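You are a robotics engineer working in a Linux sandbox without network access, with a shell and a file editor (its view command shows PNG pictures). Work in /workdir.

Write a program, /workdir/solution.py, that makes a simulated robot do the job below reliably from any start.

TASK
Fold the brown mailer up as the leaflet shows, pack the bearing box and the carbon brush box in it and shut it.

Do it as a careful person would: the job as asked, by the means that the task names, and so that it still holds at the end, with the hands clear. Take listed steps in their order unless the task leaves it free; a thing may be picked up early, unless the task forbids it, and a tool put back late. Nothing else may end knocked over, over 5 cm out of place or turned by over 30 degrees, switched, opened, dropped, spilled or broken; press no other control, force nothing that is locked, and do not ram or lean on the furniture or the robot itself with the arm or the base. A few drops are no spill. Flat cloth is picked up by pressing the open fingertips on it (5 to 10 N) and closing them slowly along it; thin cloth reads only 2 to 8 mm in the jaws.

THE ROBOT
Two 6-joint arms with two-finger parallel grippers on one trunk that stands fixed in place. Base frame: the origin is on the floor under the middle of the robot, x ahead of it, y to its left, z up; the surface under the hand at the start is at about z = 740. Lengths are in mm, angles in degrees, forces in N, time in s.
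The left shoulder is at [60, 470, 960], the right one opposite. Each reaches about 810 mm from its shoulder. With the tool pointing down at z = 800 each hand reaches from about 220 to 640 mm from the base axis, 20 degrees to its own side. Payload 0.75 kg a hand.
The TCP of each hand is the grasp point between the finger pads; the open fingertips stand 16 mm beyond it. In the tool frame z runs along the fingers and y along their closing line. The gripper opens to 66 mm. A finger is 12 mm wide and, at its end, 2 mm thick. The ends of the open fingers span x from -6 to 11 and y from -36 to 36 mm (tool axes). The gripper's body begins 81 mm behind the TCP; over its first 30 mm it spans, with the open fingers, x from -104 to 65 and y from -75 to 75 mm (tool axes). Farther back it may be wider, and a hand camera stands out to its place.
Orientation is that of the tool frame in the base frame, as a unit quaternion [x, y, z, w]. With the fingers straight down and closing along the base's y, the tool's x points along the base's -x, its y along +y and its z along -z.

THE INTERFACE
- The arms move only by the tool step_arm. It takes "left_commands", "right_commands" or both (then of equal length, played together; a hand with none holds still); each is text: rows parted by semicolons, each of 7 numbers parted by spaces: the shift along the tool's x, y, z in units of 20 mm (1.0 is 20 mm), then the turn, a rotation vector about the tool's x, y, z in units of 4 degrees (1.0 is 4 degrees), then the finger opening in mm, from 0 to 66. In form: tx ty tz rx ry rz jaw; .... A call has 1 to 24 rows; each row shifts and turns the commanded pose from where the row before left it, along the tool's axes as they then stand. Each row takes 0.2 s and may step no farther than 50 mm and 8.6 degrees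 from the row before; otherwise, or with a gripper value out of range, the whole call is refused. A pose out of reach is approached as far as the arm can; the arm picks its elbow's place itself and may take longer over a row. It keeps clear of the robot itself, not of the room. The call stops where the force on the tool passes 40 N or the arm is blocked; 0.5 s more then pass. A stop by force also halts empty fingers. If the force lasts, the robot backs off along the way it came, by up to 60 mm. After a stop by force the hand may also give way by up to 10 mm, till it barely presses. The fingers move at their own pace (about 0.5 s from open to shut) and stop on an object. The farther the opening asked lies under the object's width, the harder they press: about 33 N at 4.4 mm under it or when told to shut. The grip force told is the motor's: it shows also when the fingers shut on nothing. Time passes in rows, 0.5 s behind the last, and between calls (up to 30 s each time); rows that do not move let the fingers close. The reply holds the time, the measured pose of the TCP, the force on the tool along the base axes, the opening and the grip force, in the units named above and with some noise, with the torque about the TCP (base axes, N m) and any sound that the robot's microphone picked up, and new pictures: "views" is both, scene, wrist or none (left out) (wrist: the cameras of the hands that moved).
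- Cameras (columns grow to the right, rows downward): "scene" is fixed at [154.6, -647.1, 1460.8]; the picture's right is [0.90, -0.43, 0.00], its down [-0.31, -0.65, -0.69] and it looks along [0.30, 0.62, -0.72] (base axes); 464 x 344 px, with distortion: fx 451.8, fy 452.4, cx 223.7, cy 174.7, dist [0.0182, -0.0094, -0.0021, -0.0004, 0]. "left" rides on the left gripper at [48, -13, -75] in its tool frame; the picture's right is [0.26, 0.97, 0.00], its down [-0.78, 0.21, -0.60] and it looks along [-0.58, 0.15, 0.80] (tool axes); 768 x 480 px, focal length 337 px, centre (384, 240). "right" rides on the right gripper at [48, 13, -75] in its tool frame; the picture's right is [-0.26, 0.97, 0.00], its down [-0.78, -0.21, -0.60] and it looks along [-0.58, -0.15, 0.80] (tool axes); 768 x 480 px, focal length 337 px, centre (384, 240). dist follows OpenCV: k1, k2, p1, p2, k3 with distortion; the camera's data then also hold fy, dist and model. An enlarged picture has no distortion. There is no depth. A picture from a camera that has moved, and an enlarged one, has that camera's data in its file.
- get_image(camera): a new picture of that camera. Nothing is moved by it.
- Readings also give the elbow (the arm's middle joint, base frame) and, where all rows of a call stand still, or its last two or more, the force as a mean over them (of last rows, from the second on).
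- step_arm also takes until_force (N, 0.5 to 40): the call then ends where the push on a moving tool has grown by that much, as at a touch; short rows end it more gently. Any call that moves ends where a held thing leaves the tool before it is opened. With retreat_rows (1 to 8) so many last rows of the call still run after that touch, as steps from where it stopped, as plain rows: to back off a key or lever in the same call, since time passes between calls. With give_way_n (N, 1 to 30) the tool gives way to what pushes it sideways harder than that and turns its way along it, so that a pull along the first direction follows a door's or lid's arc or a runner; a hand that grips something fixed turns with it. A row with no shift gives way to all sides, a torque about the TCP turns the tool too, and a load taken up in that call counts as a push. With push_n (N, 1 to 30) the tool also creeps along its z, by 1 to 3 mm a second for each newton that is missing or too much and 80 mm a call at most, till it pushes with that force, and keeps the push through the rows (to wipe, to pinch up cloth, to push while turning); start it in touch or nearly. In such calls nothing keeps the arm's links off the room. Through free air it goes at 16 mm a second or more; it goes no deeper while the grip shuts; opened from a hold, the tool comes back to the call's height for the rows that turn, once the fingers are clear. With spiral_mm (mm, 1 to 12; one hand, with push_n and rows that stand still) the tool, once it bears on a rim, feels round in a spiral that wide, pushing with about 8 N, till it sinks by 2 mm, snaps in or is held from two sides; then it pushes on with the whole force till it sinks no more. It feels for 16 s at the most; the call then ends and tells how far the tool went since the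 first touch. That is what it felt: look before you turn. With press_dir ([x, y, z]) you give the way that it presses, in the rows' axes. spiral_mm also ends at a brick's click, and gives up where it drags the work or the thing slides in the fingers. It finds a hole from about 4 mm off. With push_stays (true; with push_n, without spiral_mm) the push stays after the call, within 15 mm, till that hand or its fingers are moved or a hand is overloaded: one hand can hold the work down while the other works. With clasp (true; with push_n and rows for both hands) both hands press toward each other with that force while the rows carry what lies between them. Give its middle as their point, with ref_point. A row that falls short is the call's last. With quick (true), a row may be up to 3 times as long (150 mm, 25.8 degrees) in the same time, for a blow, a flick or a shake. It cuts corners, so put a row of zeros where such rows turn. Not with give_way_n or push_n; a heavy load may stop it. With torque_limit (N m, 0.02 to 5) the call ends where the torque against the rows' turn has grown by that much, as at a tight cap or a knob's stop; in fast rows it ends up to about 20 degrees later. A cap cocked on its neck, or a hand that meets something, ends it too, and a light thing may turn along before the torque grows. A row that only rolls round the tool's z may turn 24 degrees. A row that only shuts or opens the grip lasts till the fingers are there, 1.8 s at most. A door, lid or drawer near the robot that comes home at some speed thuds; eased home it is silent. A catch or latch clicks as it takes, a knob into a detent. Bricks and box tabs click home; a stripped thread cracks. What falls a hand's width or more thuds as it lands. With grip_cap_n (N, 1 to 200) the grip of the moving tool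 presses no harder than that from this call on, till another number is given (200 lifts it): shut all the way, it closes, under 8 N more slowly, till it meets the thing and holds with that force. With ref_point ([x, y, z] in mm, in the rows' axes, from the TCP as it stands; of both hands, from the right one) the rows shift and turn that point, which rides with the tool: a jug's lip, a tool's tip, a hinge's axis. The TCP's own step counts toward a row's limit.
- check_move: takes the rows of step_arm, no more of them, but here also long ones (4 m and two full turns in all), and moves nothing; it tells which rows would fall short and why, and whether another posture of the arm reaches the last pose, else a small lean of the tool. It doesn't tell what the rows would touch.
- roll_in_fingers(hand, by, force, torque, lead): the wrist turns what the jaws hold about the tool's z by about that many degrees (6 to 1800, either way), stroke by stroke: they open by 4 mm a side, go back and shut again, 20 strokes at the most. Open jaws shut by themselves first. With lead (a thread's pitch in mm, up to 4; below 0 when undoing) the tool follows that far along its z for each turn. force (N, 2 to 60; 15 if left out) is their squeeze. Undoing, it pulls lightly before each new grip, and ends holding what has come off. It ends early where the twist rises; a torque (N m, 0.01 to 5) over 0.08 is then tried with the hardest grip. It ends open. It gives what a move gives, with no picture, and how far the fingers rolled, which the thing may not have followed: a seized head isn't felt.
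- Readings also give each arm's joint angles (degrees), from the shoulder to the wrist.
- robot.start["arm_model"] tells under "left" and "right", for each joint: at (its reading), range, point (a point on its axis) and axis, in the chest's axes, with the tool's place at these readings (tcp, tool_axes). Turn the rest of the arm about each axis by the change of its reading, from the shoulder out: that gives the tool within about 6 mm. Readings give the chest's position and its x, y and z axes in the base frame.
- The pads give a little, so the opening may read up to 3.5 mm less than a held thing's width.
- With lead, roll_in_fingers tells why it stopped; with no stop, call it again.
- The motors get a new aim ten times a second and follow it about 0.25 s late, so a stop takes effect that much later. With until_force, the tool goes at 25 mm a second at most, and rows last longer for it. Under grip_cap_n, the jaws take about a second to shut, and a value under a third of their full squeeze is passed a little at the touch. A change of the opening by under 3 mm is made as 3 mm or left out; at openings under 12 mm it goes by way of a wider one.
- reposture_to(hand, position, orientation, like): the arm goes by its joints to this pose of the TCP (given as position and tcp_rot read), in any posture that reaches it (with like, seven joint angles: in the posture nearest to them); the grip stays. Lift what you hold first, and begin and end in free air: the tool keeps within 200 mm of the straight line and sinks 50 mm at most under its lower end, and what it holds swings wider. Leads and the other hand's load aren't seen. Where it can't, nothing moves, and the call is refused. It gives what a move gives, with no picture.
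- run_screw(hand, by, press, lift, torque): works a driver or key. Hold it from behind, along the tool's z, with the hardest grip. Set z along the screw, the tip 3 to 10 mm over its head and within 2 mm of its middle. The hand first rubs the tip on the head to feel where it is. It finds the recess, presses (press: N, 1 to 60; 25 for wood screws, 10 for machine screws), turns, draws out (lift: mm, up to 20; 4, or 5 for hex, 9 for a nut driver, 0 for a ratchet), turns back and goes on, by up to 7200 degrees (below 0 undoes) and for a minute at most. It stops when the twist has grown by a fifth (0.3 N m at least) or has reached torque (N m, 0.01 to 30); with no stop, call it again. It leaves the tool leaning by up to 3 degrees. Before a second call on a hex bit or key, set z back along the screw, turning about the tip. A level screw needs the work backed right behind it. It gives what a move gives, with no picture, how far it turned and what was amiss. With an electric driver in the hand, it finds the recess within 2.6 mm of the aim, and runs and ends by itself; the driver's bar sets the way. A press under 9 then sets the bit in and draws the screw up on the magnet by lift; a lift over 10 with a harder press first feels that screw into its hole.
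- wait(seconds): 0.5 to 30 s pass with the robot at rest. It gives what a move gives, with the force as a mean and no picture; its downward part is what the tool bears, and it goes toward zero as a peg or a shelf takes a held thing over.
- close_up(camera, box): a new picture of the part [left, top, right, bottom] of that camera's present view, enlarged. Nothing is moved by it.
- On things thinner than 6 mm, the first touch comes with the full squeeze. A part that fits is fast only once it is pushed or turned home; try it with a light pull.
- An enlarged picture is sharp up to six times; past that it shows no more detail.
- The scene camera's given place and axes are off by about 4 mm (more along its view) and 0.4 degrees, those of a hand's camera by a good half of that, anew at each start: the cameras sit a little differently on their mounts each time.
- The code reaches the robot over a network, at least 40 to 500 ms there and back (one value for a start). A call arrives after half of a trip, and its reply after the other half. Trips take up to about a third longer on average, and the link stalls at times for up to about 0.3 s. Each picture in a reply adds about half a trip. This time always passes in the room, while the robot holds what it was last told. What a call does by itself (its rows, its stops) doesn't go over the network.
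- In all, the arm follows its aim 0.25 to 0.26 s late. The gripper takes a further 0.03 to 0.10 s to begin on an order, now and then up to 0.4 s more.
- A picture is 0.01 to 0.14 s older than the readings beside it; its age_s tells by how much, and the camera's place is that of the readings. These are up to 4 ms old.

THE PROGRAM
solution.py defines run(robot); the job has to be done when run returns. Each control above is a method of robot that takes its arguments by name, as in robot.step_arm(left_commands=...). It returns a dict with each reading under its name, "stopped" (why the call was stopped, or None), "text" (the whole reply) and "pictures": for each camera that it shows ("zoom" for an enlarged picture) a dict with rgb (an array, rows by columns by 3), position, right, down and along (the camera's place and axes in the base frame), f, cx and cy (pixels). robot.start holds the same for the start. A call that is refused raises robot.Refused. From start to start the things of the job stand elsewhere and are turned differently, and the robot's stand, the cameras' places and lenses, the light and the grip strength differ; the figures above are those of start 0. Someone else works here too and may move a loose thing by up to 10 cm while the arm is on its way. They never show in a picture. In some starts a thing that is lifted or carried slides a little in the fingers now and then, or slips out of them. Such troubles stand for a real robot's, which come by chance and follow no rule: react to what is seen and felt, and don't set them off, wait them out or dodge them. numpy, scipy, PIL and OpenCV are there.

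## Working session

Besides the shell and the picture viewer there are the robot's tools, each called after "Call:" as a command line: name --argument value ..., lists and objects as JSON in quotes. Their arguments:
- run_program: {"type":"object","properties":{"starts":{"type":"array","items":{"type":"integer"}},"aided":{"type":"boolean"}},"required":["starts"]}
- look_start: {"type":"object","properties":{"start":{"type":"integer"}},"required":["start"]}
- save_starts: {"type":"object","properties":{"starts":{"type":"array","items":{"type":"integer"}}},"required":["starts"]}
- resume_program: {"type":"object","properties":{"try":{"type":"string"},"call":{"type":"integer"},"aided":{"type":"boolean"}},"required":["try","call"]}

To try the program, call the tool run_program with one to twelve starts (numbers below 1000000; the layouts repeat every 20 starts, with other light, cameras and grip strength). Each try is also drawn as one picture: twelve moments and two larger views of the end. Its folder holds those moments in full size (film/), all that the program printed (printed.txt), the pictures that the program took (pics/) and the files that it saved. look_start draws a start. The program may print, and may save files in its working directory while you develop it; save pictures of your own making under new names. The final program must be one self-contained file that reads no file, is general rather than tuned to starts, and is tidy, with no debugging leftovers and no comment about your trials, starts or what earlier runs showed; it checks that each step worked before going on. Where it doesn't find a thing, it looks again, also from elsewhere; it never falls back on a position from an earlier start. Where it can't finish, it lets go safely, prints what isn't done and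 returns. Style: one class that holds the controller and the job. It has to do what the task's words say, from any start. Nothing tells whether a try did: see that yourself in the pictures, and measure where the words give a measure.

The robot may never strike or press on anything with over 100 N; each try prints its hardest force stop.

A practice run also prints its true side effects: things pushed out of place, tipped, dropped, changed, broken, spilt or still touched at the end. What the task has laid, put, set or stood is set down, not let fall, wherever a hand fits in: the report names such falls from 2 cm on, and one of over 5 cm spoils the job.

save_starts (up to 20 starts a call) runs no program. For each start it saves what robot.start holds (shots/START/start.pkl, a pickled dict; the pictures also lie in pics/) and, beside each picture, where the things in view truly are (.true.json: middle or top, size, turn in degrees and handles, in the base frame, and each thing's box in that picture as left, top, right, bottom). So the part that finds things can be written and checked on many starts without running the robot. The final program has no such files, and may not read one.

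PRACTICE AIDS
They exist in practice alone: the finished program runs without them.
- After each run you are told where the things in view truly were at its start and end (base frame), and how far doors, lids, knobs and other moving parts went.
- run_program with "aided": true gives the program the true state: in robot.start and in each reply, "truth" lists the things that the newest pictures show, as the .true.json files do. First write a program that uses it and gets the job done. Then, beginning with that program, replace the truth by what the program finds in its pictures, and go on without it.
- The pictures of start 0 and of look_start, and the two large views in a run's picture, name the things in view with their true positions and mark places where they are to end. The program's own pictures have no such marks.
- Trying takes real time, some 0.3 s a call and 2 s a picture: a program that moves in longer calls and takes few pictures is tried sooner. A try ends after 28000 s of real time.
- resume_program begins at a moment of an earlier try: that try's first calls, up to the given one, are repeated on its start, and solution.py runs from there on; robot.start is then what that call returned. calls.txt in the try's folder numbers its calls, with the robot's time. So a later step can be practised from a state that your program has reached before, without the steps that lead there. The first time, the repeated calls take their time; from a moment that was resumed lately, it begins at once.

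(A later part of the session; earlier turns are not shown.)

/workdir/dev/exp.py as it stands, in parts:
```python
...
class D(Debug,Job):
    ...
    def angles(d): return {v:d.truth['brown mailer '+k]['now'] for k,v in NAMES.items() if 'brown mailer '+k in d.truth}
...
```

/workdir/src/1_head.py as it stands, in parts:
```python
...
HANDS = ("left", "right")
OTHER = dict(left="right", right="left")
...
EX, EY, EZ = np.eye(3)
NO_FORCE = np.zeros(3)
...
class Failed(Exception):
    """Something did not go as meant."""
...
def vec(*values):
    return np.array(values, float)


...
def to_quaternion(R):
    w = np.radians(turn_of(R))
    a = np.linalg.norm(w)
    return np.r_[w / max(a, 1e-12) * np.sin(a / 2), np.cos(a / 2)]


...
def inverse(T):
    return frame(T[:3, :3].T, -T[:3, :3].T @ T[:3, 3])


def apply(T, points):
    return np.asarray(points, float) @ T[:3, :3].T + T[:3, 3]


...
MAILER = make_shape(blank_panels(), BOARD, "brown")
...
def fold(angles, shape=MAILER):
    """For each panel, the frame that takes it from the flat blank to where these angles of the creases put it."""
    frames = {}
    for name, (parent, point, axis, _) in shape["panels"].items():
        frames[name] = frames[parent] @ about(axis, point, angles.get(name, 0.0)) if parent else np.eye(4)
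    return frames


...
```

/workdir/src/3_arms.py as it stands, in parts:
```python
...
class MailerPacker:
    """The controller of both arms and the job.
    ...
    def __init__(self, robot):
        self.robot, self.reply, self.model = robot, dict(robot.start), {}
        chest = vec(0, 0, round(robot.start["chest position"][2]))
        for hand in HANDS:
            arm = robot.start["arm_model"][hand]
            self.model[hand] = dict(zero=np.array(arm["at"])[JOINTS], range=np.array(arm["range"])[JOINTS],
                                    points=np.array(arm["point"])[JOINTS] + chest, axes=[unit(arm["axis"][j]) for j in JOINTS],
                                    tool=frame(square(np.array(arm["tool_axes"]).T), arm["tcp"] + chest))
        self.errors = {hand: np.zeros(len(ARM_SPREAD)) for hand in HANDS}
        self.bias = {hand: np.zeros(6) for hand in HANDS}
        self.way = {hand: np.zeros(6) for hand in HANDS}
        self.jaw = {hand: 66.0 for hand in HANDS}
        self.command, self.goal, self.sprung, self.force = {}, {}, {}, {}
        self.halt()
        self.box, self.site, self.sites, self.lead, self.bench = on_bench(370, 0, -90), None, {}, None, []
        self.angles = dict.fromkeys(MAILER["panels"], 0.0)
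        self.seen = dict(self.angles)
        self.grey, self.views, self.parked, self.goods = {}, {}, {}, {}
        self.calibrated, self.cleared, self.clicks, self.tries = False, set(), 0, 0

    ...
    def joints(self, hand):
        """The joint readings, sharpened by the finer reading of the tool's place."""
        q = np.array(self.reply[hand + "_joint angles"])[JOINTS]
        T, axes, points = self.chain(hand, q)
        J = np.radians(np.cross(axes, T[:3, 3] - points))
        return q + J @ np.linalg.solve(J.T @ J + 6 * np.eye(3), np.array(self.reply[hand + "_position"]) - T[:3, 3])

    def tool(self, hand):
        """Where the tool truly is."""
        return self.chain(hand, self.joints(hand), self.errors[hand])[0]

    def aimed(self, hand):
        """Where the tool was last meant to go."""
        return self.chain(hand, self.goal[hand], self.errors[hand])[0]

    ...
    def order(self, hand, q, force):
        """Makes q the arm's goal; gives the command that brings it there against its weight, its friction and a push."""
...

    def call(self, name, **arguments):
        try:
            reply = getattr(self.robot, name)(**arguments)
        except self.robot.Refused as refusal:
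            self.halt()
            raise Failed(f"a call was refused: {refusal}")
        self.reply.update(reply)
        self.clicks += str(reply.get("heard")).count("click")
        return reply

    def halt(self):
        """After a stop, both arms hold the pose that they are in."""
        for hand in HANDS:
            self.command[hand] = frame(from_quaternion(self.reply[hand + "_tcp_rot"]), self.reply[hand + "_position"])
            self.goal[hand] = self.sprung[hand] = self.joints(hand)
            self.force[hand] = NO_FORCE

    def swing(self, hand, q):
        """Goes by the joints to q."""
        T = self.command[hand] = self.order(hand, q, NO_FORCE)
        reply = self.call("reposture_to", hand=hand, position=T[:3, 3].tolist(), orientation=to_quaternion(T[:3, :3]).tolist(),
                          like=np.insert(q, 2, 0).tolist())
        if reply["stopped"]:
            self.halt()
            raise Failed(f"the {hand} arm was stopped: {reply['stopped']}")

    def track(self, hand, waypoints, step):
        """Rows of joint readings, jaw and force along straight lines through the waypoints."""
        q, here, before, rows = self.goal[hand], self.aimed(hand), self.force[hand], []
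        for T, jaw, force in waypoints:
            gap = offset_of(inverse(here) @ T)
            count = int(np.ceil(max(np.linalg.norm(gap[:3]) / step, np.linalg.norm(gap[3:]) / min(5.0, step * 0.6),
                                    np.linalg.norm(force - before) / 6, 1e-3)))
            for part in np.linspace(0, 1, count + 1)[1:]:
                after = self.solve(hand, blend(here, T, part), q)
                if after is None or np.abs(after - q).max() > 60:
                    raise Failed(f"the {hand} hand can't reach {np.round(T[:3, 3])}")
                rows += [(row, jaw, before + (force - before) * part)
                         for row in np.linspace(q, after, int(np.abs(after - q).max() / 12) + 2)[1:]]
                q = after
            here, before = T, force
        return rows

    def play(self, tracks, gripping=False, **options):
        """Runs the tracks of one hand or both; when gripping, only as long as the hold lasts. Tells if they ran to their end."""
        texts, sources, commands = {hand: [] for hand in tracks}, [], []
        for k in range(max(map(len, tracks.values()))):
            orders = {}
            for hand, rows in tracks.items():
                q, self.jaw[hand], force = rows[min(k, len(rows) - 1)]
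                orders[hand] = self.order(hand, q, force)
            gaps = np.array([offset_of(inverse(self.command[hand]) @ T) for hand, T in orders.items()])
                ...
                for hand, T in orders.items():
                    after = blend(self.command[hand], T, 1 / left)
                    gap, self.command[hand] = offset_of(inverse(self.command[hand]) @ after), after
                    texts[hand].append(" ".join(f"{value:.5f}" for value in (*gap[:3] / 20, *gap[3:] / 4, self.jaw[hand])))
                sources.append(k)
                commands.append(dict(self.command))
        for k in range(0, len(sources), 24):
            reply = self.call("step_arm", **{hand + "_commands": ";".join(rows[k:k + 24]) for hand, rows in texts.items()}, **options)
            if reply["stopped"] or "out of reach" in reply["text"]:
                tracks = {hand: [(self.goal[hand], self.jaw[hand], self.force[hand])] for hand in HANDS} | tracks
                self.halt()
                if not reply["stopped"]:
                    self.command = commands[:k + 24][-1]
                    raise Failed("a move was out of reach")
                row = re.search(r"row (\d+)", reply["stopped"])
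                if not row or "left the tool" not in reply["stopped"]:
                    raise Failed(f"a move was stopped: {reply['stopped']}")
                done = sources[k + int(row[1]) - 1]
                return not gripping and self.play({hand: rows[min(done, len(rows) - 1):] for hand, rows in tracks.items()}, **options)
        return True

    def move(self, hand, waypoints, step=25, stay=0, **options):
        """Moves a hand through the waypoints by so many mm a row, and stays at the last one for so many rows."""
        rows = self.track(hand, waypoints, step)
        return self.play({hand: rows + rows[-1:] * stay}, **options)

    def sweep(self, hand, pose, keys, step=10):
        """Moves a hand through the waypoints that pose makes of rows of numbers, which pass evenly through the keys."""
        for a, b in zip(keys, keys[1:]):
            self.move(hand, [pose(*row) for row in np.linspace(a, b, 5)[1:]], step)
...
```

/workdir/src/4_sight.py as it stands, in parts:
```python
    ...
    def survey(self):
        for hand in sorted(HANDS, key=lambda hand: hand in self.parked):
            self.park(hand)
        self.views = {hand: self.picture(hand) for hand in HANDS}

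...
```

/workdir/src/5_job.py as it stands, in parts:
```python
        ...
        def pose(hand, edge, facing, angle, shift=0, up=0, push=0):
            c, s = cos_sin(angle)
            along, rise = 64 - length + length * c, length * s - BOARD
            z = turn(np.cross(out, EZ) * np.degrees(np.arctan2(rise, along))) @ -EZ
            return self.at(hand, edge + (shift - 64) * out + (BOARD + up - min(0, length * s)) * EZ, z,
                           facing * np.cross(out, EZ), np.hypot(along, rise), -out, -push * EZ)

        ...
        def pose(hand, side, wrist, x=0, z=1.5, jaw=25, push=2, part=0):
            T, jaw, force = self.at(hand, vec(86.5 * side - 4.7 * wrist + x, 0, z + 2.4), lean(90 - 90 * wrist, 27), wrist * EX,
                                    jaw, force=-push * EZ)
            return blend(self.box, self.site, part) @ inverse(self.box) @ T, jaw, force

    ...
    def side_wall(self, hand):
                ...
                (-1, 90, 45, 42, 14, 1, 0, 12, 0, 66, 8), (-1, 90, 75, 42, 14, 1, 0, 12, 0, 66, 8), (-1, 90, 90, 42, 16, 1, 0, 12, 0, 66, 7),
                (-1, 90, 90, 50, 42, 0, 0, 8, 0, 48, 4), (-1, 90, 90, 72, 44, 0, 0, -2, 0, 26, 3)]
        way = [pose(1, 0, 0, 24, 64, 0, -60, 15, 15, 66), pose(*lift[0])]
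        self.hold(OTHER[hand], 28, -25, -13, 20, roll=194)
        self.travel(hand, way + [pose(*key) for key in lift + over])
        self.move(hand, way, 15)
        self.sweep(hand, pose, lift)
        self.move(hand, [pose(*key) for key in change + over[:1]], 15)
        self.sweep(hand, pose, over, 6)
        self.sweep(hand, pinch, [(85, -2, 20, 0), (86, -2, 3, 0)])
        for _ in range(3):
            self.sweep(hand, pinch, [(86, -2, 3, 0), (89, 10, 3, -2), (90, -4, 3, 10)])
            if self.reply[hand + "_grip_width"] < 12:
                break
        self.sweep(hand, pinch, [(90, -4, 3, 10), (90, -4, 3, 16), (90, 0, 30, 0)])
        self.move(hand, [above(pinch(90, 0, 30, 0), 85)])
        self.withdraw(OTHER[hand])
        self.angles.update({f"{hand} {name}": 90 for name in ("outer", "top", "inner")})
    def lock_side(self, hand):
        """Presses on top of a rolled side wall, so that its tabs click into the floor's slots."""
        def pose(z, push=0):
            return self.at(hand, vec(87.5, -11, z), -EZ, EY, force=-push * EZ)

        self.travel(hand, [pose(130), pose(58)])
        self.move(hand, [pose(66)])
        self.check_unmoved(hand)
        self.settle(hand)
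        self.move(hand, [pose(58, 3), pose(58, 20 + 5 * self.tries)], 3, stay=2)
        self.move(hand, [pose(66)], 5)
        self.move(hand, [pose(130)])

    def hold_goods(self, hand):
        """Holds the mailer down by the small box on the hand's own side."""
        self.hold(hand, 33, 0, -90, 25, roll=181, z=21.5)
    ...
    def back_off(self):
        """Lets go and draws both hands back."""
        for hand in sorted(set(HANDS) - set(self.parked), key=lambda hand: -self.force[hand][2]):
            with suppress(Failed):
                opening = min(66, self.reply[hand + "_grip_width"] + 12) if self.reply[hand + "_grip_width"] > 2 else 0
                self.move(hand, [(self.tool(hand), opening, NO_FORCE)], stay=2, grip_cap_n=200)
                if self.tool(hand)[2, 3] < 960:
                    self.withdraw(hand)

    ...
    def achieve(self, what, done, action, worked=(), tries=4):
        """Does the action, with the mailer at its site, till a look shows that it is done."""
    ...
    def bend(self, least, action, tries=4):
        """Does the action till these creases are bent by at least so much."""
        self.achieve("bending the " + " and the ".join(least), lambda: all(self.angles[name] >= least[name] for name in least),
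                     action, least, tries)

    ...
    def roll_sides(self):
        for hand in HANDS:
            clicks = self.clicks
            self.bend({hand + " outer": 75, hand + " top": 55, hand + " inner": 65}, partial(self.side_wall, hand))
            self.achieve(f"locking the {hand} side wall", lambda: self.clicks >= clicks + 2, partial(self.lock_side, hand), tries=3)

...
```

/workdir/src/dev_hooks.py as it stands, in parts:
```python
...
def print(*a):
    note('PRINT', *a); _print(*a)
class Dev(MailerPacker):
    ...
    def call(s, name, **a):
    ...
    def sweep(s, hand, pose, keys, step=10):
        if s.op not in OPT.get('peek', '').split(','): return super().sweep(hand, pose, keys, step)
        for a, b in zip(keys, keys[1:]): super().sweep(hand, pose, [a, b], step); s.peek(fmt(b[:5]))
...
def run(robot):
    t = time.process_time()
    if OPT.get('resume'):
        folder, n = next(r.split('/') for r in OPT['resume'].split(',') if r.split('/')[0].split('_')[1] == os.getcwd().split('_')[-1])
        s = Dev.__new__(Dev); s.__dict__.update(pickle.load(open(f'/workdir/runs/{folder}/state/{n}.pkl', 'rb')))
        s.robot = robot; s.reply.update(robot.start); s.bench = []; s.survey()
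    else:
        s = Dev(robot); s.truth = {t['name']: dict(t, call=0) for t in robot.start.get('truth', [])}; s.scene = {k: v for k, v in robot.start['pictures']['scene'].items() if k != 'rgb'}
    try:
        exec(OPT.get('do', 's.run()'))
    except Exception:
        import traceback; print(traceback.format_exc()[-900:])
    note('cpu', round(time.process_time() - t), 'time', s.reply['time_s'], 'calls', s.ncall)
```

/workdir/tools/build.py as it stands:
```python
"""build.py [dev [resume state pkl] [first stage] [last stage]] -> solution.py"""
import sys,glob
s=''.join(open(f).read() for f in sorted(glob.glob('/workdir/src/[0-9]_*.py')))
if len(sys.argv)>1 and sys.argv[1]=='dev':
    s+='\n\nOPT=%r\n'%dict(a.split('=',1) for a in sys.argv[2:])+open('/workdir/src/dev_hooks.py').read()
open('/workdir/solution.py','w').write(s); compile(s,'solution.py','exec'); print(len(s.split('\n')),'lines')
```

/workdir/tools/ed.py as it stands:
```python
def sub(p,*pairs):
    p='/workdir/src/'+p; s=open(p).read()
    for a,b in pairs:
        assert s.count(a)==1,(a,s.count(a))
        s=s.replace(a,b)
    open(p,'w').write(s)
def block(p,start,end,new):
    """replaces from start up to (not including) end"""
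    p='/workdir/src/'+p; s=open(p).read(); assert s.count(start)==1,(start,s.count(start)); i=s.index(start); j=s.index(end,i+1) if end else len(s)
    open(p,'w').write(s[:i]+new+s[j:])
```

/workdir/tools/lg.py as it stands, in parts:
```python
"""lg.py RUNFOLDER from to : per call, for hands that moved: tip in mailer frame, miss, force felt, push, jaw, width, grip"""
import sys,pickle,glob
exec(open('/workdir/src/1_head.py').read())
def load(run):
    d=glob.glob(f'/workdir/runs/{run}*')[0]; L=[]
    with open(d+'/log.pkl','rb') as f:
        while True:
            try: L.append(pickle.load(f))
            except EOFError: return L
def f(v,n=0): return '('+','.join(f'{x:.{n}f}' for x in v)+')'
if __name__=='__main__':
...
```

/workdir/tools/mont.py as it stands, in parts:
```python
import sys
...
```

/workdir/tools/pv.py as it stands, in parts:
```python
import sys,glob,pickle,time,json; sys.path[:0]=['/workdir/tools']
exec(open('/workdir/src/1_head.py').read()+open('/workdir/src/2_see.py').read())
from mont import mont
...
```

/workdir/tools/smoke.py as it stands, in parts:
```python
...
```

```bash
cd /workdir && grep -E "peek (64[6-9]|65|66|71[7-9]|72)|click" runs/067_start17/dev.txt | sed -E 's/ (F|B|L|lfe|lbe|rfe|rbe|lw|rw)-?[0-9]+//g' ; python3 tools/lg.py 067_start17 645 684 | cut -c1-170; sed -n 1,60p tools/geo.py
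```

```text
   peek 646 (-1,90,75,42,14) lo85 lt83 li44 ro0 rt1 box (3,-2,-0) tilt 0 lF(2,-2,8) w66 err(-5,-1,-2) rF(-8,5,22) w0 err(2,-4,-0)
   peek 648 (-1,90,90,42,16) lo88 lt88 li53 ro0 rt1 box (3,-2,-0) tilt 0 lF(4,-4,9) w66 err(-4,-1,1) rF(-8,5,20) w0 err(2,-4,-0)
   peek 650 (-1,90,90,50,42) lo89 lt98 li50 ro0 rt1 box (3,-2,-0) tilt 0 lF(-2,-2,2) w48 err(-4,1,-1) rF(-5,5,23) w0 err(2,-4,-0)
   peek 652 (-1,90,90,72,44) lo89 lt98 li62 ro0 rt1 box (3,-2,-0) tilt 0 lF(-1,-3,5) w27 err(2,1,5) rF(-7,5,23) w0 err(2,-4,-0)
   peek 654 (86,-2,3,0) lo89 lt85 li80 ro0 rt1 box (3,-3,1) tilt 0 lF(1,1,0) w18 err(3,1,6) rF(-7,5,23) w0 err(2,-4,-0)
   peek 656 (89,10,3,-2) lo90 lt70 li109 ro0 rt1 box (3,-3,1) tilt 0 lF(5,0,2) w12 err(4,1,7) rF(-6,4,23) w0 err(2,-4,-0)
   657 click, click 
   peek 658 (90,-4,3,10) lo90 lt81 li100 ro0 rt1 box (3,-3,1) tilt 0 lF(-2,-1,12) w9 err(3,1,4) rF(-8,5,21) w0 err(2,-4,-0)
   peek 660 (90,-4,3,16) lo90 lt81 li100 ro0 rt1 box (3,-3,1) tilt 0 lF(2,2,15) w9 err(3,1,4) rF(-6,4,21) w0 err(2,-4,-0)
   peek 662 (90,0,30,0) lo90 lt83 li96 ro0 rt1 box (3,-3,1) tilt 0 lF(5,3,-1) w30 err(-0,1,0) rF(-5,2,24) w0 err(2,-4,-0)
   peek 717 (-1,90,75,42,14) lo90 lt91 li88 ro85 rt82 ri45 box (-4,-2,1) tilt 0 lF(7,4,23) w0 err(-3,-2,-0) rF(-2,-1,7) w66 err(4,-2,-2)
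   peek 719 (-1,90,90,42,16) lo90 lt91 li88 ro86 rt81 ri50 box (-4,-2,1) tilt 0 lF(6,4,23) w0 err(-3,-2,-0) rF(-2,-2,10) w66 err(3,-1,3)
   peek 721 (-1,90,90,50,42) lo90 lt91 li88 ro89 rt98 ri51 box (-4,-2,1) tilt 0 lF(6,3,25) w0 err(-3,-2,-0) rF(3,-3,3) w48 err(4,0,-0)
   peek 723 (-1,90,90,72,44) lo90 lt91 li88 ro89 rt98 ri62 box (-5,-2,1) tilt 0 lF(7,5,23) w0 err(-3,-3,-0) rF(1,-3,5) w27 err(-2,0,6)
645 1057 step l(-110,-12,46) e(-4.8,-1.5,-1.8) F(2,-2,8) p(-4,-0,-7) j66/66.0 g0  
647 1059 step l(-109,-12,42) e(-3.7,-1.1,1.1) F(4,-4,9) p(-5,-0,-5) j66/66.0 g0  
649 1062 step l(-86,-11,21) e(-4.2,0.5,-1.4) F(-2,-2,2) p(-3,0,-3) j48/48.0 g1  
651 1064 step l(-83,-10,20) e(1.8,0.9,4.7) F(-1,-3,5) p(-3,0,-1) j26/27.2 g1  
653 1066 step l(-83,-10,21) e(3.3,0.7,6.2) F(1,1,0) p(0,0,0) j3/18.5 g16  
655 1068 step l(-85,-10,22) e(3.9,0.6,6.7) F(5,0,2) p(0,0,2) j3/11.5 g14  
657 1070 step l(-87,-10,19) e(3.0,0.9,4.5) F(-2,-1,12) p(0,0,-10) j3/9.2 g9  click, click
659 1072 step l(-87,-10,19) e(2.9,1.0,4.5) F(2,2,15) p(0,0,-16) j3/8.8 g18  
661 1074 step l(-90,-10,15) e(-0.5,1.1,0.4) F(5,3,-1) p(0,0,0) j30/30.2 g0  
663 1076 step l(-90,-11,101) e(-0.2,-0.0,1.1) F(-0,0,-2) p(0,0,0) j30/30.2 g0  
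664 1078 step r(26,-25,17) e(-1.8,0.2,0.3) F(-3,1,-2) p(0,0,0) j0/0.0 g16  
665 1080 step r(51,-30,119) e(-0.2,0.8,-1.4) F(-3,2,-1) p(0,0,0) j0/0.0 g16  
666 1084 repo l(-230,-27,267) e(-0.3,0.6,0.8) F(1,4,-0) p(0,0,0) j30/30.2 g0  
667 1085 step l(-230,-26,267) e(-0.9,1.4,1.2) F(2,2,-1) p(0,0,0) j66/66.0 g0  
668 1087 repo r(225,-51,266) e(-0.4,0.3,0.2) F(-1,4,-1) p(0,0,0) j0/0.0 g17  
669 1089 step r(225,-51,268) e(0.1,0.7,1.9) F(-1,3,-0) p(0,0,0) j66/66.0 g0  
674 1096 repo l(-88,-11,130) e(-0.7,-0.4,-0.3) F(-4,-3,-1) p(0,0,0) j66/66.0 g0  
675 1097 step l(-87,-11,66) e(0.6,0.0,-0.3) F(1,0,2) p(0,0,0) j0/0.0 g17  
678 1100 step l(-88,-11,66) e(-0.4,0.4,0.2) F(0,0,-1) p(0,0,0) j0/0.0 g16  
679 1102 step l(-90,-11,57) e(-2.0,0.1,-0.5) F(4,4,17) p(0,0,-20) j0/0.0 g16  
680 1104 step l(-89,-8,67) e(-1.4,2.5,0.9) F(-1,-1,-3) p(0,0,0) j0/0.0 g16  
681 1105 step l(-89,-9,131) e(-1.0,2.0,1.4) F(-0,-0,-2) p(0,0,0) j0/0.0 g17  
682 1107 repo l(-188,-25,181) e(0.4,0.5,1.2) F(4,3,0) p(0,0,0) j0/0.0 g16  
683 1110 repo l(-230,-22,267) e(-0.8,1.1,1.2) F(1,3,-1) p(0,0,0) j0/0.0 g16  
684 1111 step l(-230,-24,267) e(-1.0,-0.0,0.6) F(2,3,-2) p(0,0,0) j66/66.0 g0  
import sys,pickle; sys.path[:0]=['/workdir/dev','/workdir/tools']
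from job import *
np.set_printoptions(suppress=True,precision=1,linewidth=200)
def hexa(lo,hi,step):
    """surface points of a solid between two rectangles (x0,x1,y0,y1,z)"""
    lo,hi=np.array(lo,float),np.array(hi,float); P=[]
    n=max(1,int(abs(hi[4]-lo[4])/step))
    for k in range(n+1):
        x0,x1,y0,y1,z=lo+(hi-lo)*k/n
        xs=np.linspace(x0,x1,int((x1-x0)/step)+2); ys=np.linspace(y0,y1,int((y1-y0)/step)+2)
        P+=[(x,y,z) for i,x in enumerate(xs) for j,y in enumerate(ys) if k in(0,n) or i in(0,len(xs)-1) or j in(0,len(ys)-1)]
    return np.array(P)
SEC=[(-.5,10,0,1.7,16),(-4,12,.9,5.8,6),(-10,17,2.2,12,-10),(-18,23,4,21,-30),(-27,29,5,26,-50),(-27,29,5,30,-72)]
FT=hexa(SEC[0],SEC[1],1.5); FF=np.concatenate([hexa(a,b,2.5) for a,b in zip(SEC[1:],SEC[2:])])
def box(x0,x1,y0,y1,z0,z1,step=5): return hexa((x0,x1,y0,y1,z0),(x0,x1,y0,y1,z1),step)
BODY=dict(rail=box(-30,30,-75,75,-72,-103),cam=box(38,65,-28,28,-68,-98),d405=np.r_[box(-118,-60,-21,21,-93,-140),box(-60,-30,-15,15,-90,-125)],wrist=box(-35,35,-38,38,-103,-215,8))
def parts(jaw):
    d=dict(BODY); o=vec(0,jaw/2,0)
    d['tip']=np.r_[FT+o,(FT+o)*[1,-1,1]]; d['fing']=np.r_[FF+o,(FF+o)*[1,-1,1]]
    return d
DF={}
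for n,(_,_,_,c) in PANELS.items():
    I=np.ones((1400,1400),np.uint8); cv2.fillPoly(I,[np.round(c[:,:2]*2+700).astype(np.int32)],0); DF[n]=cv2.distanceTransform(I,cv2.DIST_L2,5)/2
def sh(n): return ''.join(w[0] for w in n.split()) if ' ' in n else n
def clear(T,jaw,angles,box=None):
    """T: tool in box frame"""
    F=fold_blank(angles); out={}
    for k,P in parts(jaw).items():
        W=apply(T,P); out[k,'table']=W[:,2].min()
        if box is not None: out[k,'stand']=np.hypot(np.maximum(apply(box,W)[:,0]-178,0),np.maximum(W[:,2]-93,0)).min()-15
        for n,G in F.items():
            q=apply(inverse(G),W); u=np.clip(np.round(q[:,:2]*2+700).astype(int),0,1399)
            out[k,sh(n)]=np.hypot(DF[n][u[:,1],u[:,0]],np.abs(q[:,2]-1.5)).min()-1.5
    return out
def between_hands(A,ja,B,jb):
    from scipy.spatial import cKDTree
    a=apply(A,np.concatenate(list(parts(ja).values()))[::3]); b=apply(B,np.concatenate(list(parts(jb).values()))[::3]); return cKDTree(a).query(b)[0].min()
def text(c,lim=8): return ' '.join(f'{a}-{b}:{v:.0f}' for (a,b),v in sorted(c.items(),key=lambda e:e[1]) if v<lim and not(a in('tip','fing') and b in('table','floor') and v>1))
def offline(x0=415,y0=0,yaw=-90,state='/workdir/runs/031_start17/state_back.pkl'):
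    import exp
    class Rb: start={}
    d=exp.D.begin(Rb,state); d.box=frame(turn([0,0,yaw]),[x0,y0,740]); d.errors={h:np.zeros(20) for h in HANDS}; return d
def report(d,hand,path,angles,other=None,lim=8,tags=None):
    try: q=d.posture(hand,path)
    except Failed as e: print(e); q=None
    B=inverse(d.box)
    for i,(T,jaw,_) in enumerate(path):
        a=angles[i] if isinstance(angles,list) else angles
        s=''
        if q is not None:
            q=d.solve(hand,T,q); w=apply(T,[0,0,-184]); s=f"q{q.round().astype(int)} R{np.hypot(w[0]-60,abs(w[1]+SIDE[hand]*470)):.0f}"
        if other is not None: s+=f" hands{between_hands(T,jaw,*other[:2]):.0f}"
        print(tags[i] if tags else i,s,text(clear(B@T,jaw,a,d.box),lim))
def draw(items,views=((0,90),(90,90),(-50,55)),size=420,scale=1.0,centre=(40,0,80)):
    """items: list of (angles,[(T in box frame,jaw),...]) -> view/g.png ; one row per view"""
    rows=[]
    for az,t in views:
        R=aim(heading(az+180,t),y=-EZ); row=[]
        for angles,hands in items:
            I=np.full((size,size,3),255,np.uint8); pr=lambda P:((P-centre)@R)
```

```bash
cd /workdir && grep -A3 "^724\|^ *724" runs/067_start17/calls.txt | cut -c1-600; grep "724" runs/067_start17/dev.txt; ls runs/067_start17/my | grep -E "07(2|3)|065" | tr '\n' ' '; python3 tools/mont.py view/m.png 2 0.8 runs/067_start17/my/0654_zoom.jpg runs/067_start17/my/0723_zoom.jpg
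```

```text
724 1169.7 s step_arm
725 1171.1 s step_arm
726 1172.6 s step_arm
727 1174.5 s step_arm
   724  stopped in row 2 (left hand): the force on the tool passed its limit at 40 N (the readings are from after the stop); the commanded pose is now the measured one
0650_zoom.jpg 0650_zoom.pkl 0652_zoom.jpg 0652_zoom.pkl 0654_zoom.jpg 0654_zoom.pkl 0656_zoom.jpg 0656_zoom.pkl 0658_zoom.jpg 0658_zoom.pkl 0721_zoom.jpg 0721_zoom.pkl 0723_zoom.jpg 0723_zoom.pkl 0736_left.jpg 0736_left.pkl 0738_right.jpg 0738_right.pkl 
```

View /workdir/view/m.png

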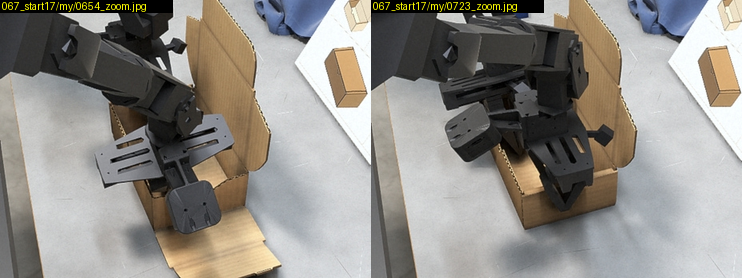

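```bash
cd /workdir && python3 tools/lg.py 066_start17 674 682 all | cut -c1-200; python3 tools/lg.py 066_start2 619 630 all | cut -c1-200;  python3 tools/lg.py 066_start17 97 102 | cut -c1-200
```

```text
674 1127 step l(-106,-13,49) e(-0.8,-1.6,8.5) F(-2,-9,19) p(-5,-0,-5) j66/66.0 g0 r(30,-29,4) e(1.6,-3.6,-0.2) F(-7,7,21) p(0,0,-25) j0/0.0 g16  
675 1130 step l(-84,-11,50) e(0.2,0.4,23.7) F(0,1,3) p(-3,-0,-3) j44/45.0 g2 r(31,-27,5) e(2.9,-2.4,0.0) F(4,-2,8) p(0,0,-25) j0/0.0 g17 stopped in row 8 (left hand): the force on the too 
676 1131 step l(-83,-10,50) e(0.8,0.5,0.5) F(-2,-1,-1) p(0,0,0) j57/57.0 g0 r(31,-27,5) e(-0.2,0.0,0.2) F(1,-1,4) p(0,0,0) j0/0.0 g16  
677 1133 step l(-79,-9,72) e(4.1,1.8,10.1) F(-0,-0,-2) p(0,0,0) j57/57.0 g0 r(31,-27,5) e(-0.2,0.1,0.3) F(1,-0,2) p(0,0,0) j0/0.0 g17  
678 1134 step l(-96,-9,178) e(1.9,2.1,9.9) F(-1,-0,-2) p(0,0,0) j57/57.0 g0 r(31,-27,5) e(-0.3,0.1,0.4) F(0,1,2) p(0,0,0) j0/0.0 g16  
679 1136 step l(-96,-8,179) e(1.7,2.5,11.0) F(0,-0,-3) p(0,0,0) j57/57.0 g0 r(30,-28,5) e(-0.4,-0.6,0.1) F(-2,2,-2) p(0,0,0) j0/0.0 g17  
680 1137 step l(-95,-8,180) e(2.1,2.6,11.7) F(1,-1,-2) p(0,0,0) j57/57.0 g0 r(27,-26,26) e(-3.7,1.1,8.9) F(-2,3,-2) p(0,0,0) j0/0.0 g17  
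681 1139 step l(-95,-8,181) e(2.2,3.2,12.6) F(1,1,-2) p(0,0,0) j57/57.0 g0 r(51,-31,132) e(-2.9,1.8,10.7) F(-2,1,-2) p(0,0,0) j0/0.0 g16  
682 1140 repo l(-97,-10,239) e(0.4,0.5,0.9) F(-0,0,-2) p(0,0,0) j57/57.0 g0 r(51,-30,133) e(-2.4,1.9,11.5) F(-3,1,-2) p(0,0,0) j0/0.0 g16  
619 904 step l(-139,23,76) e(0.9,-0.3,1.4) F(2,2,-3) p(0,0,0) j66/63.7 g0 r(32,-29,4) e(2.2,-3.6,-0.2) F(-5,5,24) p(0,0,-24) j0/0.0 g20  
620 907 repo l(-238,-110,176) e(1.1,-0.1,1.3) F(2,2,-0) p(0,0,0) j66/63.7 g0 r(32,-29,4) e(2.3,-3.6,-0.2) F(-5,4,23) p(0,0,-24) j0/0.0 g21  
621 908 repo l(-139,-93,125) e(-0.3,0.1,0.5) F(-2,-2,-0) p(0,0,0) j66/63.7 g0 r(32,-29,4) e(2.3,-3.7,-0.2) F(-6,5,24) p(0,0,-24) j0/0.0 g21  
622 910 step l(-119,-96,35) e(-0.8,-3.3,7.0) F(-18,-10,23) p(0,0,0) j0/0.0 g23 r(33,-28,4) e(3.2,-3.1,-0.3) F(-1,4,26) p(0,0,-24) j0/0.0 g20  
623 912 step l(-128,-60,40) e(1.0,-9.8,12.4) F(-2,0,7) p(0,0,0) j28/27.7 g0 r(37,-25,5) e(6.9,-0.1,-0.1) F(0,2,3) p(0,0,-24) j0/0.0 g21 stopped in row 6 (left hand): the force on the too 
624 914 step l(-128,-61,40) e(0.6,-1.3,0.1) F(-0,0,-1) p(0,0,0) j40/39.6 g0 r(37,-25,5) e(-0.2,0.4,0.2) F(0,0,0) p(0,0,0) j0/0.0 g20  
625 915 step l(-125,-57,62) e(2.8,2.5,9.4) F(-0,-1,-3) p(0,0,0) j40/39.6 g0 r(37,-25,5) e(-0.2,0.3,0.2) F(-0,0,1) p(0,0,0) j0/0.0 g20  
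626 917 step l(-153,-59,164) e(0.9,-0.5,9.0) F(0,-1,-2) p(0,0,0) j40/39.6 g0 r(37,-25,5) e(-0.2,0.2,0.1) F(0,1,-0) p(0,0,0) j0/0.0 g20  
627 918 step l(-153,-59,165) e(0.8,-0.4,9.7) F(-0,-1,-2) p(0,0,0) j40/39.6 g0 r(36,-25,5) e(-0.3,-0.1,0.1) F(0,3,2) p(0,0,0) j0/0.0 g21  
628 920 step l(-153,-59,166) e(1.2,0.0,10.3) F(0,-0,-2) p(0,0,0) j40/39.6 g0 r(33,-25,26) e(-3.6,0.1,8.8) F(-4,3,-4) p(0,0,0) j0/0.0 g21  
629 921 step l(-153,-59,166) e(1.0,0.4,11.0) F(1,0,-2) p(0,0,0) j40/39.6 g0 r(57,-28,131) e(-2.4,1.7,10.5) F(-0,1,-2) p(0,0,0) j0/0.0 g21  
630 924 repo l(-229,-35,268) e(-0.2,-0.3,1.6) F(2,3,-0) p(0,0,0) j40/39.6 g0 r(57,-28,132) e(-2.5,1.9,11.7) F(-1,1,-2) p(0,0,0) j0/0.0 g20  
97 130 step l(-106,61,20) e(-4.0,-4.7,0.3) F(2,9,19) p(-0,-4,-35) j56/60.5 g6  
98 132 step l(-105,60,21) e(-3.2,-4.4,-0.9) F(-2,-3,9) p(-0,-4,-38) j55/54.5 g0 stopped in row 3 (left hand): the held thing left  
99 134 step l(-106,59,21) e(-0.6,-0.4,0.2) F(3,5,11) p(0,0,-14) j58/56.0 g0  
100 135 step l(-101,60,37) e(3.8,0.4,8.4) F(-1,-0,-2) p(0,0,0) j58/58.8 g0  
101 137 step l(-99,69,70) e(2.8,1.5,9.0) F(-0,0,-2) p(0,0,0) j58/58.8 g0  
102 138 step l(-100,74,132) e(2.2,0.3,9.1) F(1,-0,-3) p(0,0,0) j62/61.8 g0  
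```

```bash
cd /workdir && cat > tools/fine.py <<'EOF'
"""fine gripper geometry (exec after 1_head): parts(jaw), clear(T in box frame, jaw, angles), hands(A,ja,B,jb)"""
from scipy.spatial import cKDTree
def hexa(lo,hi,step):
    lo,hi=np.array(lo,float),np.array(hi,float); P=[]
    n=max(1,int(abs(hi[4]-lo[4])/step))
    for k in range(n+1):
        x0,x1,y0,y1,z=lo+(hi-lo)*k/n
        xs=np.linspace(x0,x1,int((x1-x0)/step)+2); ys=np.linspace(y0,y1,int((y1-y0)/step)+2)
        P+=[(x,y,z) for i,x in enumerate(xs) for j,y in enumerate(ys) if k in(0,n) or i in(0,len(xs)-1) or j in(0,len(ys)-1)]
    return np.array(P)
SEC=[(-.5,10,0,1.7,16),(-4,12,.9,5.8,6),(-10,17,2.2,12,-10),(-18,23,4,21,-30),(-27,29,5,26,-50),(-27,29,5,30,-72)]
FT=hexa(SEC[0],SEC[1],1.5); FF=np.concatenate([hexa(a,b,2.5) for a,b in zip(SEC[1:],SEC[2:])])
def cube(x0,x1,y0,y1,z0,z1,step=5): return hexa((x0,x1,y0,y1,z0),(x0,x1,y0,y1,z1),step)
FBODY=dict(rail=cube(-30,30,-75,75,-72,-103),cam=cube(38,65,-28,28,-68,-98),d405=np.r_[cube(-118,-60,-21,21,-93,-140),cube(-60,-30,-15,15,-90,-125)],wrist=cube(-35,35,-38,38,-103,-215,8))
def parts(jaw):
    d=dict(FBODY); o=vec(0,jaw/2,0)
    d['tip']=np.r_[FT+o,(FT+o)*[1,-1,1]]; d['fing']=np.r_[FF+o,(FF+o)*[1,-1,1]]
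    return d
DF={}
for n_,(_,_,_,c_) in MAILER['panels'].items():
    I_=np.ones((1400,1400),np.uint8); cv2.fillPoly(I_,[np.round(c_[:,:2]*2+700).astype(np.int32)],0); DF[n_]=cv2.distanceTransform(I_,cv2.DIST_L2,5)/2
def sh(n): return ''.join(w[0] for w in n.split()) if ' ' in n else n
def clear(T,jaw,angles):
    F=fold(angles); out={}
    for k,P in parts(jaw).items():
        W=apply(T,P); out[k,'table']=W[:,2].min()
        for n,G in F.items():
            q=apply(inverse(G),W); u=np.clip(np.round(q[:,:2]*2+700).astype(int),0,1399)
            out[k,sh(n)]=np.hypot(DF[n][u[:,1],u[:,0]],np.abs(q[:,2]-1.5)).min()-1.5
    return out
def hands(A,ja,B,jb):
    return min((round(cKDTree(apply(A,a)).query(apply(B,b))[0].min(),1),i,j) for i,a in parts(ja).items() for j,b in parts(jb).items() if 'tip' not in (i,j))
def ctext(c,lim=8): return ' '.join(f'{a}-{b}:{v:.0f}' for (a,b),v in sorted(c.items(),key=lambda e:e[1]) if v<lim)
EOF
cat > /tmp/a.py <<'EOF'
import sys; sys.argv=['x']; __name__='lib'
exec(open('/workdir/tools/lg.py').read()); exec(open('/workdir/tools/fine.py').read())
for e in load('067_start17'):
    if e['n'] in (635,637,649,651,653,657,659,707,720,722,724): print(e['n'],hands(e['tool']['left'],e['reply']['left_grip_width'],e['tool']['right'],e['reply']['right_grip_width']))
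    if e['n']==724: print(e['args'], e['reply'])
EOF
python3 /tmp/a.py
```

```text
Traceback (most recent call last):
  File "/tmp/a.py", line 4, in <module>
    if e['n'] in (635,637,649,651,653,657,659,707,720,722,724): print(e['n'],hands(e['tool']['left'],e['reply']['left_grip_width'],e['tool']['right'],e['reply']['right_grip_width']))
                                                                                                     ~~~~~~~~~~^^^^^^^^^^^^^^^^^^^
KeyError: 'left_grip_width'
```

```bash
cd /workdir && sed -i "s/e\['reply'\]\['left_grip_width'\]/e['jaw']['left']/; s/e\['reply'\]\['right_grip_width'\]/e['jaw']['right']/" /tmp/a.py && python3 /tmp/a.py
```

```text
635 (np.float64(70.1), 'fing', 'cam')
637 (np.float64(27.7), 'fing', 'cam')
649 (np.float64(27.5), 'rail', 'cam')
651 (np.float64(6.7), 'rail', 'cam')
653 (np.float64(7.5), 'rail', 'cam')
657 (np.float64(9.0), 'rail', 'cam')
659 (np.float64(8.6), 'rail', 'cam')
707 (np.float64(28.3), 'cam', 'fing')
720 (np.float64(28.5), 'cam', 'rail')
722 (np.float64(8.0), 'cam', 'rail')
724 (np.float64(6.9), 'cam', 'rail')
{'right_commands': '0.23454 -0.53877 -1.17708 0.77659 0.46272 -0.05288 15.75000;-0.08532 0.14289 0.10732 -0.09350 -0.07788 -0.01130 11.50000;-0.07618 0.13240 0.09773 -0.08492 -0.07095 -0.01027 7.25000;0.01997 0.03109 0.00279 -0.00221 0.00036 0.01390 3.00000'} {'stopped': 'stopped in row 2 (left hand): the force on the tool passed its limit at 40 N (the readings are from after the stop); the commanded pose is now the measured one', 'time_s': 1169.7, 'left_position': [348.2, 38.5, 755.6], 'left_tcp_rot': [-0.691, 0.703, -0.15, -0.069], 'left_force': [-1.0, 1.1, 1.1], 'left_torque': [-0.02, -0.08, 0.0], 'left_grip_width': 0.0, 'left_finger_force': 0.1, 'left_joint angles': [54.3, 40.0, 0.0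, 93.5, 11.0, 28.5, 134.4], 'left_elbow': [199.0, 275.8, 1151.0], 'right_position': [370.5, -72.8, 777.3], 'right_tcp_rot': [0.999, 0.036, 0.029, 0.017], 'right_force': [-0.6, 0.1, 6.5], 'right_torque': [0.13, -0.06, 0.0], 'right_grip_width': 20.0, 'right_finger_force': 18.2, 'right_joint angles': [53.5, 43.3, 0.0, 79.2, -4.6, 57.1, -128.2], 'right_elbow': [207.8, -270.1, 1137.8], "right joints allow a turn about the tool's z of": [70.0, -40.0], 'chest position': [-0.0, -0.2, 960.0], 'chest axes': [[1.0, 0.0, 0.0001], [0.0, 1.0, 0.0], [-0.0001, 0.0, 1.0]], 'stops so far': '1, the hardest at 40 N', 'stopped in row 2 (left hand)': 'the force on the tool passed its limit at 40 N (the readings are from after the stop); the commanded pose is now the measured one'}
```

```bash
cd /workdir && cat > /tmp/e.py <<'EOF'
exec(open('/workdir/tools/ed.py').read())
sub('1_head.py',("""        self.halt()
        self.box, self.site""","""        self.halt()
        self.box, self.site"""))
block('3_arms.py','    def call(self','    def track(self','''    def call(self, name, **arguments):
        try:
            reply = getattr(self.robot, name)(**arguments)
        except self.robot.Refused as refusal:
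            self.halt()
            raise Failed(f"a call was refused: {refusal}")
        self.reply.update(reply)
        self.clicks += str(reply.get("heard")).count("click")
        return reply

    def halt(self):
        """After a stop, both arms hold the pose that they are in."""
        for hand in HANDS:
            self.sprung[hand], self.way[hand] = self.joints(hand), np.zeros(6)
            self.command[hand] = self.order(hand, self.sprung[hand], NO_FORCE)

    def swing(self, hand, q):
        """Goes by the joints to q."""
        T = self.command[hand] = self.order(hand, q, NO_FORCE)
        reply = self.call("reposture_to", hand=hand, position=T[:3, 3].tolist(), orientation=to_quaternion(T[:3, :3]).tolist(),
                          like=np.insert(q, 2, 0).tolist())
        if reply["stopped"]:
            self.halt()
            raise Failed(f"the {hand} arm was stopped: {reply['stopped']}")

''')
sub('3_arms.py',("def play(self, tracks, gripping=False, **options):","def play(self, tracks, gripping=False, patience=3, **options):"))
block('3_arms.py','            if reply["stopped"] or "out of reach"','        return True','''            if not reply["stopped"]:
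                if "out of reach" in reply["text"]:
                    self.halt()
                    self.command = commands[:k + 24][-1]
                    raise Failed("a move was out of reach")
                continue
            holds = {hand: [(self.goal[hand], self.jaw[hand], self.force[hand])] for hand in set(HANDS) - set(tracks) if self.force[hand].any()}
            self.halt()
            if holds:
                self.play(holds)
            row, slipped = re.search(r"row (\\d+)", reply["stopped"]), "left the tool" in reply["stopped"]
            if slipped and gripping:
                return False
            if not (row and patience and (slipped or any(f"({hand} hand)" in reply["stopped"] for hand in holds))):
                raise Failed(f"a move was stopped: {reply['stopped']}")
            done = sources[k + int(row[1]) - 1]
            return self.play({hand: rows[min(done, len(rows) - 1):] for hand, rows in tracks.items()}, gripping, patience - 1, **options)
''')
sub('5_job.py',("""        self.sweep(hand, pose, over, 6)
        self.sweep(hand, pinch, [(85, -2, 20, 0), (86, -2, 3, 0)])""","""        self.sweep(hand, pose, over[:-1], 6)
        self.move(OTHER[hand], [(self.aimed(OTHER[hand]), 0, -15 * EZ)])
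        self.sweep(hand, pose, over[-2:], 6)
        self.sweep(hand, pinch, [(85, -2, 20, 0), (86, -2, 3, 0)])"""),
("""                opening = min(66, self.reply[hand + "_grip_width"] + 12) if self.reply[hand + "_grip_width"] > 2 else 0
                self.move(hand, [(self.tool(hand), opening, NO_FORCE)], stay=2, grip_cap_n=200)
""","""                if self.reply[hand + "_grip_width"] > 2:
                    self.move(hand, [(self.tool(hand), 66, NO_FORCE)], stay=3, grip_cap_n=200)
"""),
("""            clicks = self.clicks
            self.bend({hand + " outer": 75, hand + " top": 55, hand + " inner": 65}, partial(self.side_wall, hand))
            self.achieve(f"locking the {hand} side wall", lambda: self.clicks >= clicks + 2, partial(self.lock_side, hand), tries=3)""",
"""            clicks = self.clicks
            self.bend({hand + " outer": 78}, partial(self.side_wall, hand))
            self.achieve(f"locking the {hand} side wall", lambda: hand in self.pressed and self.clicks >= clicks + 2, partial(self.lock_side, hand))"""),
("""        self.move(hand, [pose(66)], 5)
        self.move(hand, [pose(130)])
""","""        self.move(hand, [pose(66)], 5)
        self.move(hand, [pose(130)])
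        self.pressed.add(hand)
        self.angles.update({hand + " top": 90, hand + " inner": 90})
"""))
sub('1_head.py',("self.calibrated, self.cleared, self.clicks, self.tries = False, set(), 0, 0","self.calibrated, self.cleared, self.pressed, self.clicks, self.tries = False, set(), set(), 0, 0"))
sub('dev_hooks.py',("s.robot = robot; s.reply.update(robot.start); s.bench = []; s.survey()","s.robot = robot; s.reply.update(robot.start); s.bench = []\n        for k, v in MailerPacker(type('R', (), dict(start=pickle.load(open('/workdir/shots/17/start.pkl', 'rb'))))).__dict__.items(): s.__dict__.setdefault(k, v)\n        s.survey()"))
EOF
python3 /tmp/e.py && python3 tools/build.py dev truth=1 && OMP_NUM_THREADS=1 python3 tools/smoke.py 17 100 && python3 tools/build.py dev truth=1 resume=066_start17/614 peek=tuck,wing,shut
```

```text
Traceback (most recent call last):
  File "/tmp/e.py", line 2, in <module>
    sub('1_head.py',("""        self.halt()
    ~~~^^^^^^^^^^^^^^^^^^^^^^^^^^^^^^^^^^^^
  File "<string>", line 4, in sub
AssertionError: ('        self.halt()\n        self.box, self.site', 0)
```

```bash
cd /workdir && python3 - <<'EOF'
s=open('/tmp/e.py').read()
i=s.index("sub('1_head.py',(\"\"\"        self.halt()"); j=s.index("block('3_arms.py'")
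s=s[:i]+s[j:]
s=s.replace("sub('1_head.py',(\"self.calibrated","sub('3_arms.py',(\"self.calibrated")
exec(s)
EOF
python3 tools/build.py dev truth=1 && OMP_NUM_THREADS=1 python3 tools/smoke.py 17 100 && python3 tools/build.py dev truth=1 resume=066_start17/614 peek=tuck,wing,shut
```

```text
1460 lines
[0] calibrate try0
  errors (1.0,0.2,-0.4,-2.7,-4.0,0.0,0.2,-3.7,-0.9,0.0,-0.8,0.2,-4.3,3.9,1.2,-0.1,0.2,-0.0,0.6,-0.1) (1.5,0.7,-0.6,-1.3,0.7,-0.4,-0.2,3.7,-6.5,-0.8,-0.4,-0.2,3.7,-0.4,-0.8,0.0,-0.0,-0.0,-1.1,0.3) W (3.4,-0.2,-0.0)
  look 76 t116 (348,23,-87) off(-0.1,-0.1,-0.0)
[76] start_crease B try0
  look 106 t160 (348,23,-87) off(-0.1,-0.1,-0.0) B-0/-0
[106] start_crease B try1

1460 lines
```

Call:
resume_program --try "066_start17" --call 614 --aided true

```text
start 17: the program ran to its end; ended at 1465 s after 298 calls; force stops 0; side effects: none; picture: runs/068_start17/film.png
truly, at the start (base frame, mm): brown mailer middle [345.0, 23.0, 741.0], turned -87.0 degrees; bearing box middle [443.0, 352.0, 749.0], turned 171.0 degrees; brown mailer inside top [349.0, 24.0, 743.0], turned -87.0 degrees; carbon brush box middle [431.0, -275.0, 748.0], turned 22.0 degrees; brown mailer right outer wall middle [352.0, -97.0, 741.0], turned to -0.0 degrees (shut 90.0, open 0.0); brown mailer right wall top middle [354.0, -128.0, 741.0], turned to 0.0 degrees (shut 90.0, open 0.0); brown mailer right inner wall middle [356.0, -159.0, 741.0], turned to 0.0 degrees (shut 90.0, open 0.0); brown mailer right front ear middle [269.0, -96.0, 741.0], turned to -0.0 degrees (shut 90.0, open 0.0); brown mailer right back ear middle [434.0, -86.0, 741.0], turned to 0.0 degrees (shut 90.0, open 0.0); brown mailer front wall middle [262.0, 19.0, 741.0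], turned to 0.0 degrees (shut 90.0, open 0.0); brown mailer back wall middle [429.0, 28.0, 741.0], turned to -0.0 degrees (shut 90.0, open 0.0); brown mailer left inner wall middle [335.0, 205.0, 741.0], turned to 0.0 degrees (shut 90.0, open 0.0); brown mailer right lid wing middle [518.0, -69.0, 741.0], turned to 0.0 degrees (shut 90.0, open 0.0); brown mailer left wall top middle [337.0, 175.0, 741.0], turned to 0.0 degrees (shut 90.0, open 0.0); brown mailer left back ear middle [421.0, 143.0, 741.0], turned to 0.0 degrees (shut 90.0, open 0.0); brown mailer left outer wall middle [338.0, 144.0, 741.0], turned to -0.0 degrees (shut 90.0, open 0.0)
truly, at the end (base frame, mm): brown mailer middle [389.0, 0.0, 741.0], turned -87.0 degrees; bearing box middle [390.0, 27.0, 752.0], turned -177.0 degrees; brown mailer inside top [393.0, 0.0, 743.0], turned -87.0 degrees; carbon brush box middle [396.0, -36.0, 751.0], turned 3.0 degrees; brown mailer left lid wing middle [442.0, 105.0, 853.0], turned to 1.1 degrees (shut 90.0, open 0.0); brown mailer right lid wing middle [453.0, -99.0, 853.0], turned to -0.1 degrees (shut 90.0, open 0.0); green plug middle [348.0, -368.0, 770.0], turned -90.0 degrees; black plug middle [310.0, -368.0, 770.0], turned -90.0 degrees; brown plug middle [386.0, -368.0, 770.0], turned -90.0 degrees; brown mailer left wall top middle [384.0, 90.0, 796.0], turned to 93.6 degrees (shut 90.0, open 0.0); brown mailer right wall top middle [394.0, -90.0, 796.0], turned to 91.2 degrees (shut 90.0, open 0.0); blue plug middle [424.0, -368.0, 770.0], turned -90.0 degrees; brown mailer tuck flap middle [450.0, 3.0, 930.0], turned to -0.1 degrees (shut 90.0, open 0.0); brown mailer right front ear middle [363.0, -92.0, 768.0], turned to 89.5 degrees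 (shut 90.0, open 0.0); brown mailer left outer wall middle [384.0, 93.0, 769.0], turned to 89.5 degrees (shut 90.0, open 0.0); brown mailer right outer wall middle [394.0, -94.0, 769.0], turned to 89.5 degrees (shut 90.0, open 0.0)
truly, parts that move: brown mailer right outer wall turns from 90 (shut) to 0 (open) degrees: -0 at the start, -0 to 90.5 on the way, 89.5 at the end; brown mailer right wall top turns from 90 (shut) to 0 (open) degrees: 0 at the start, 0 to 98 on the way, 91.2 at the end; brown mailer right inner wall turns from 90 (shut) to 0 (open) degrees: 0 at the start, 0 to 106.6 on the way, 88.1 at the end; brown mailer right front ear turns from 90 (shut) to 0 (open) degrees: -0 at the start, -0 to 90.1 on the way, 89.5 at the end; brown mailer right back ear turns from 90 (shut) to 0 (open) degrees: 0 at the start, 0 to 90.1 on the way, 89.5 at the end; brown mailer front wall turns from 90 (shut) to 0 (open) degrees: 0 at the start, 0 to 90.6 on the way, 90.3 at the end; brown mailer back wall turns from 90 (shut) to 0 (open) degrees: -0 at the start, -0 to 89.4 on the way, 89.4 at the end; brown mailer left inner wall turns from 90 (shut) to 0 (open) degrees: 0 at the start, 0 to 108.5 on the way, 85.6 at the end
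Trouble: the carbon brush box is no longer where it was
Trouble: the carbon brush box is no longer where it was
Trouble: the carbon brush box is no longer where it was
Trouble: the carbon brush box is no longer where it was
Trouble: the carbon brush box is no longer where it was
Stopped, as packing the carbon brush box didn't work. Not done: packing the two boxes, shutting the lid.
```

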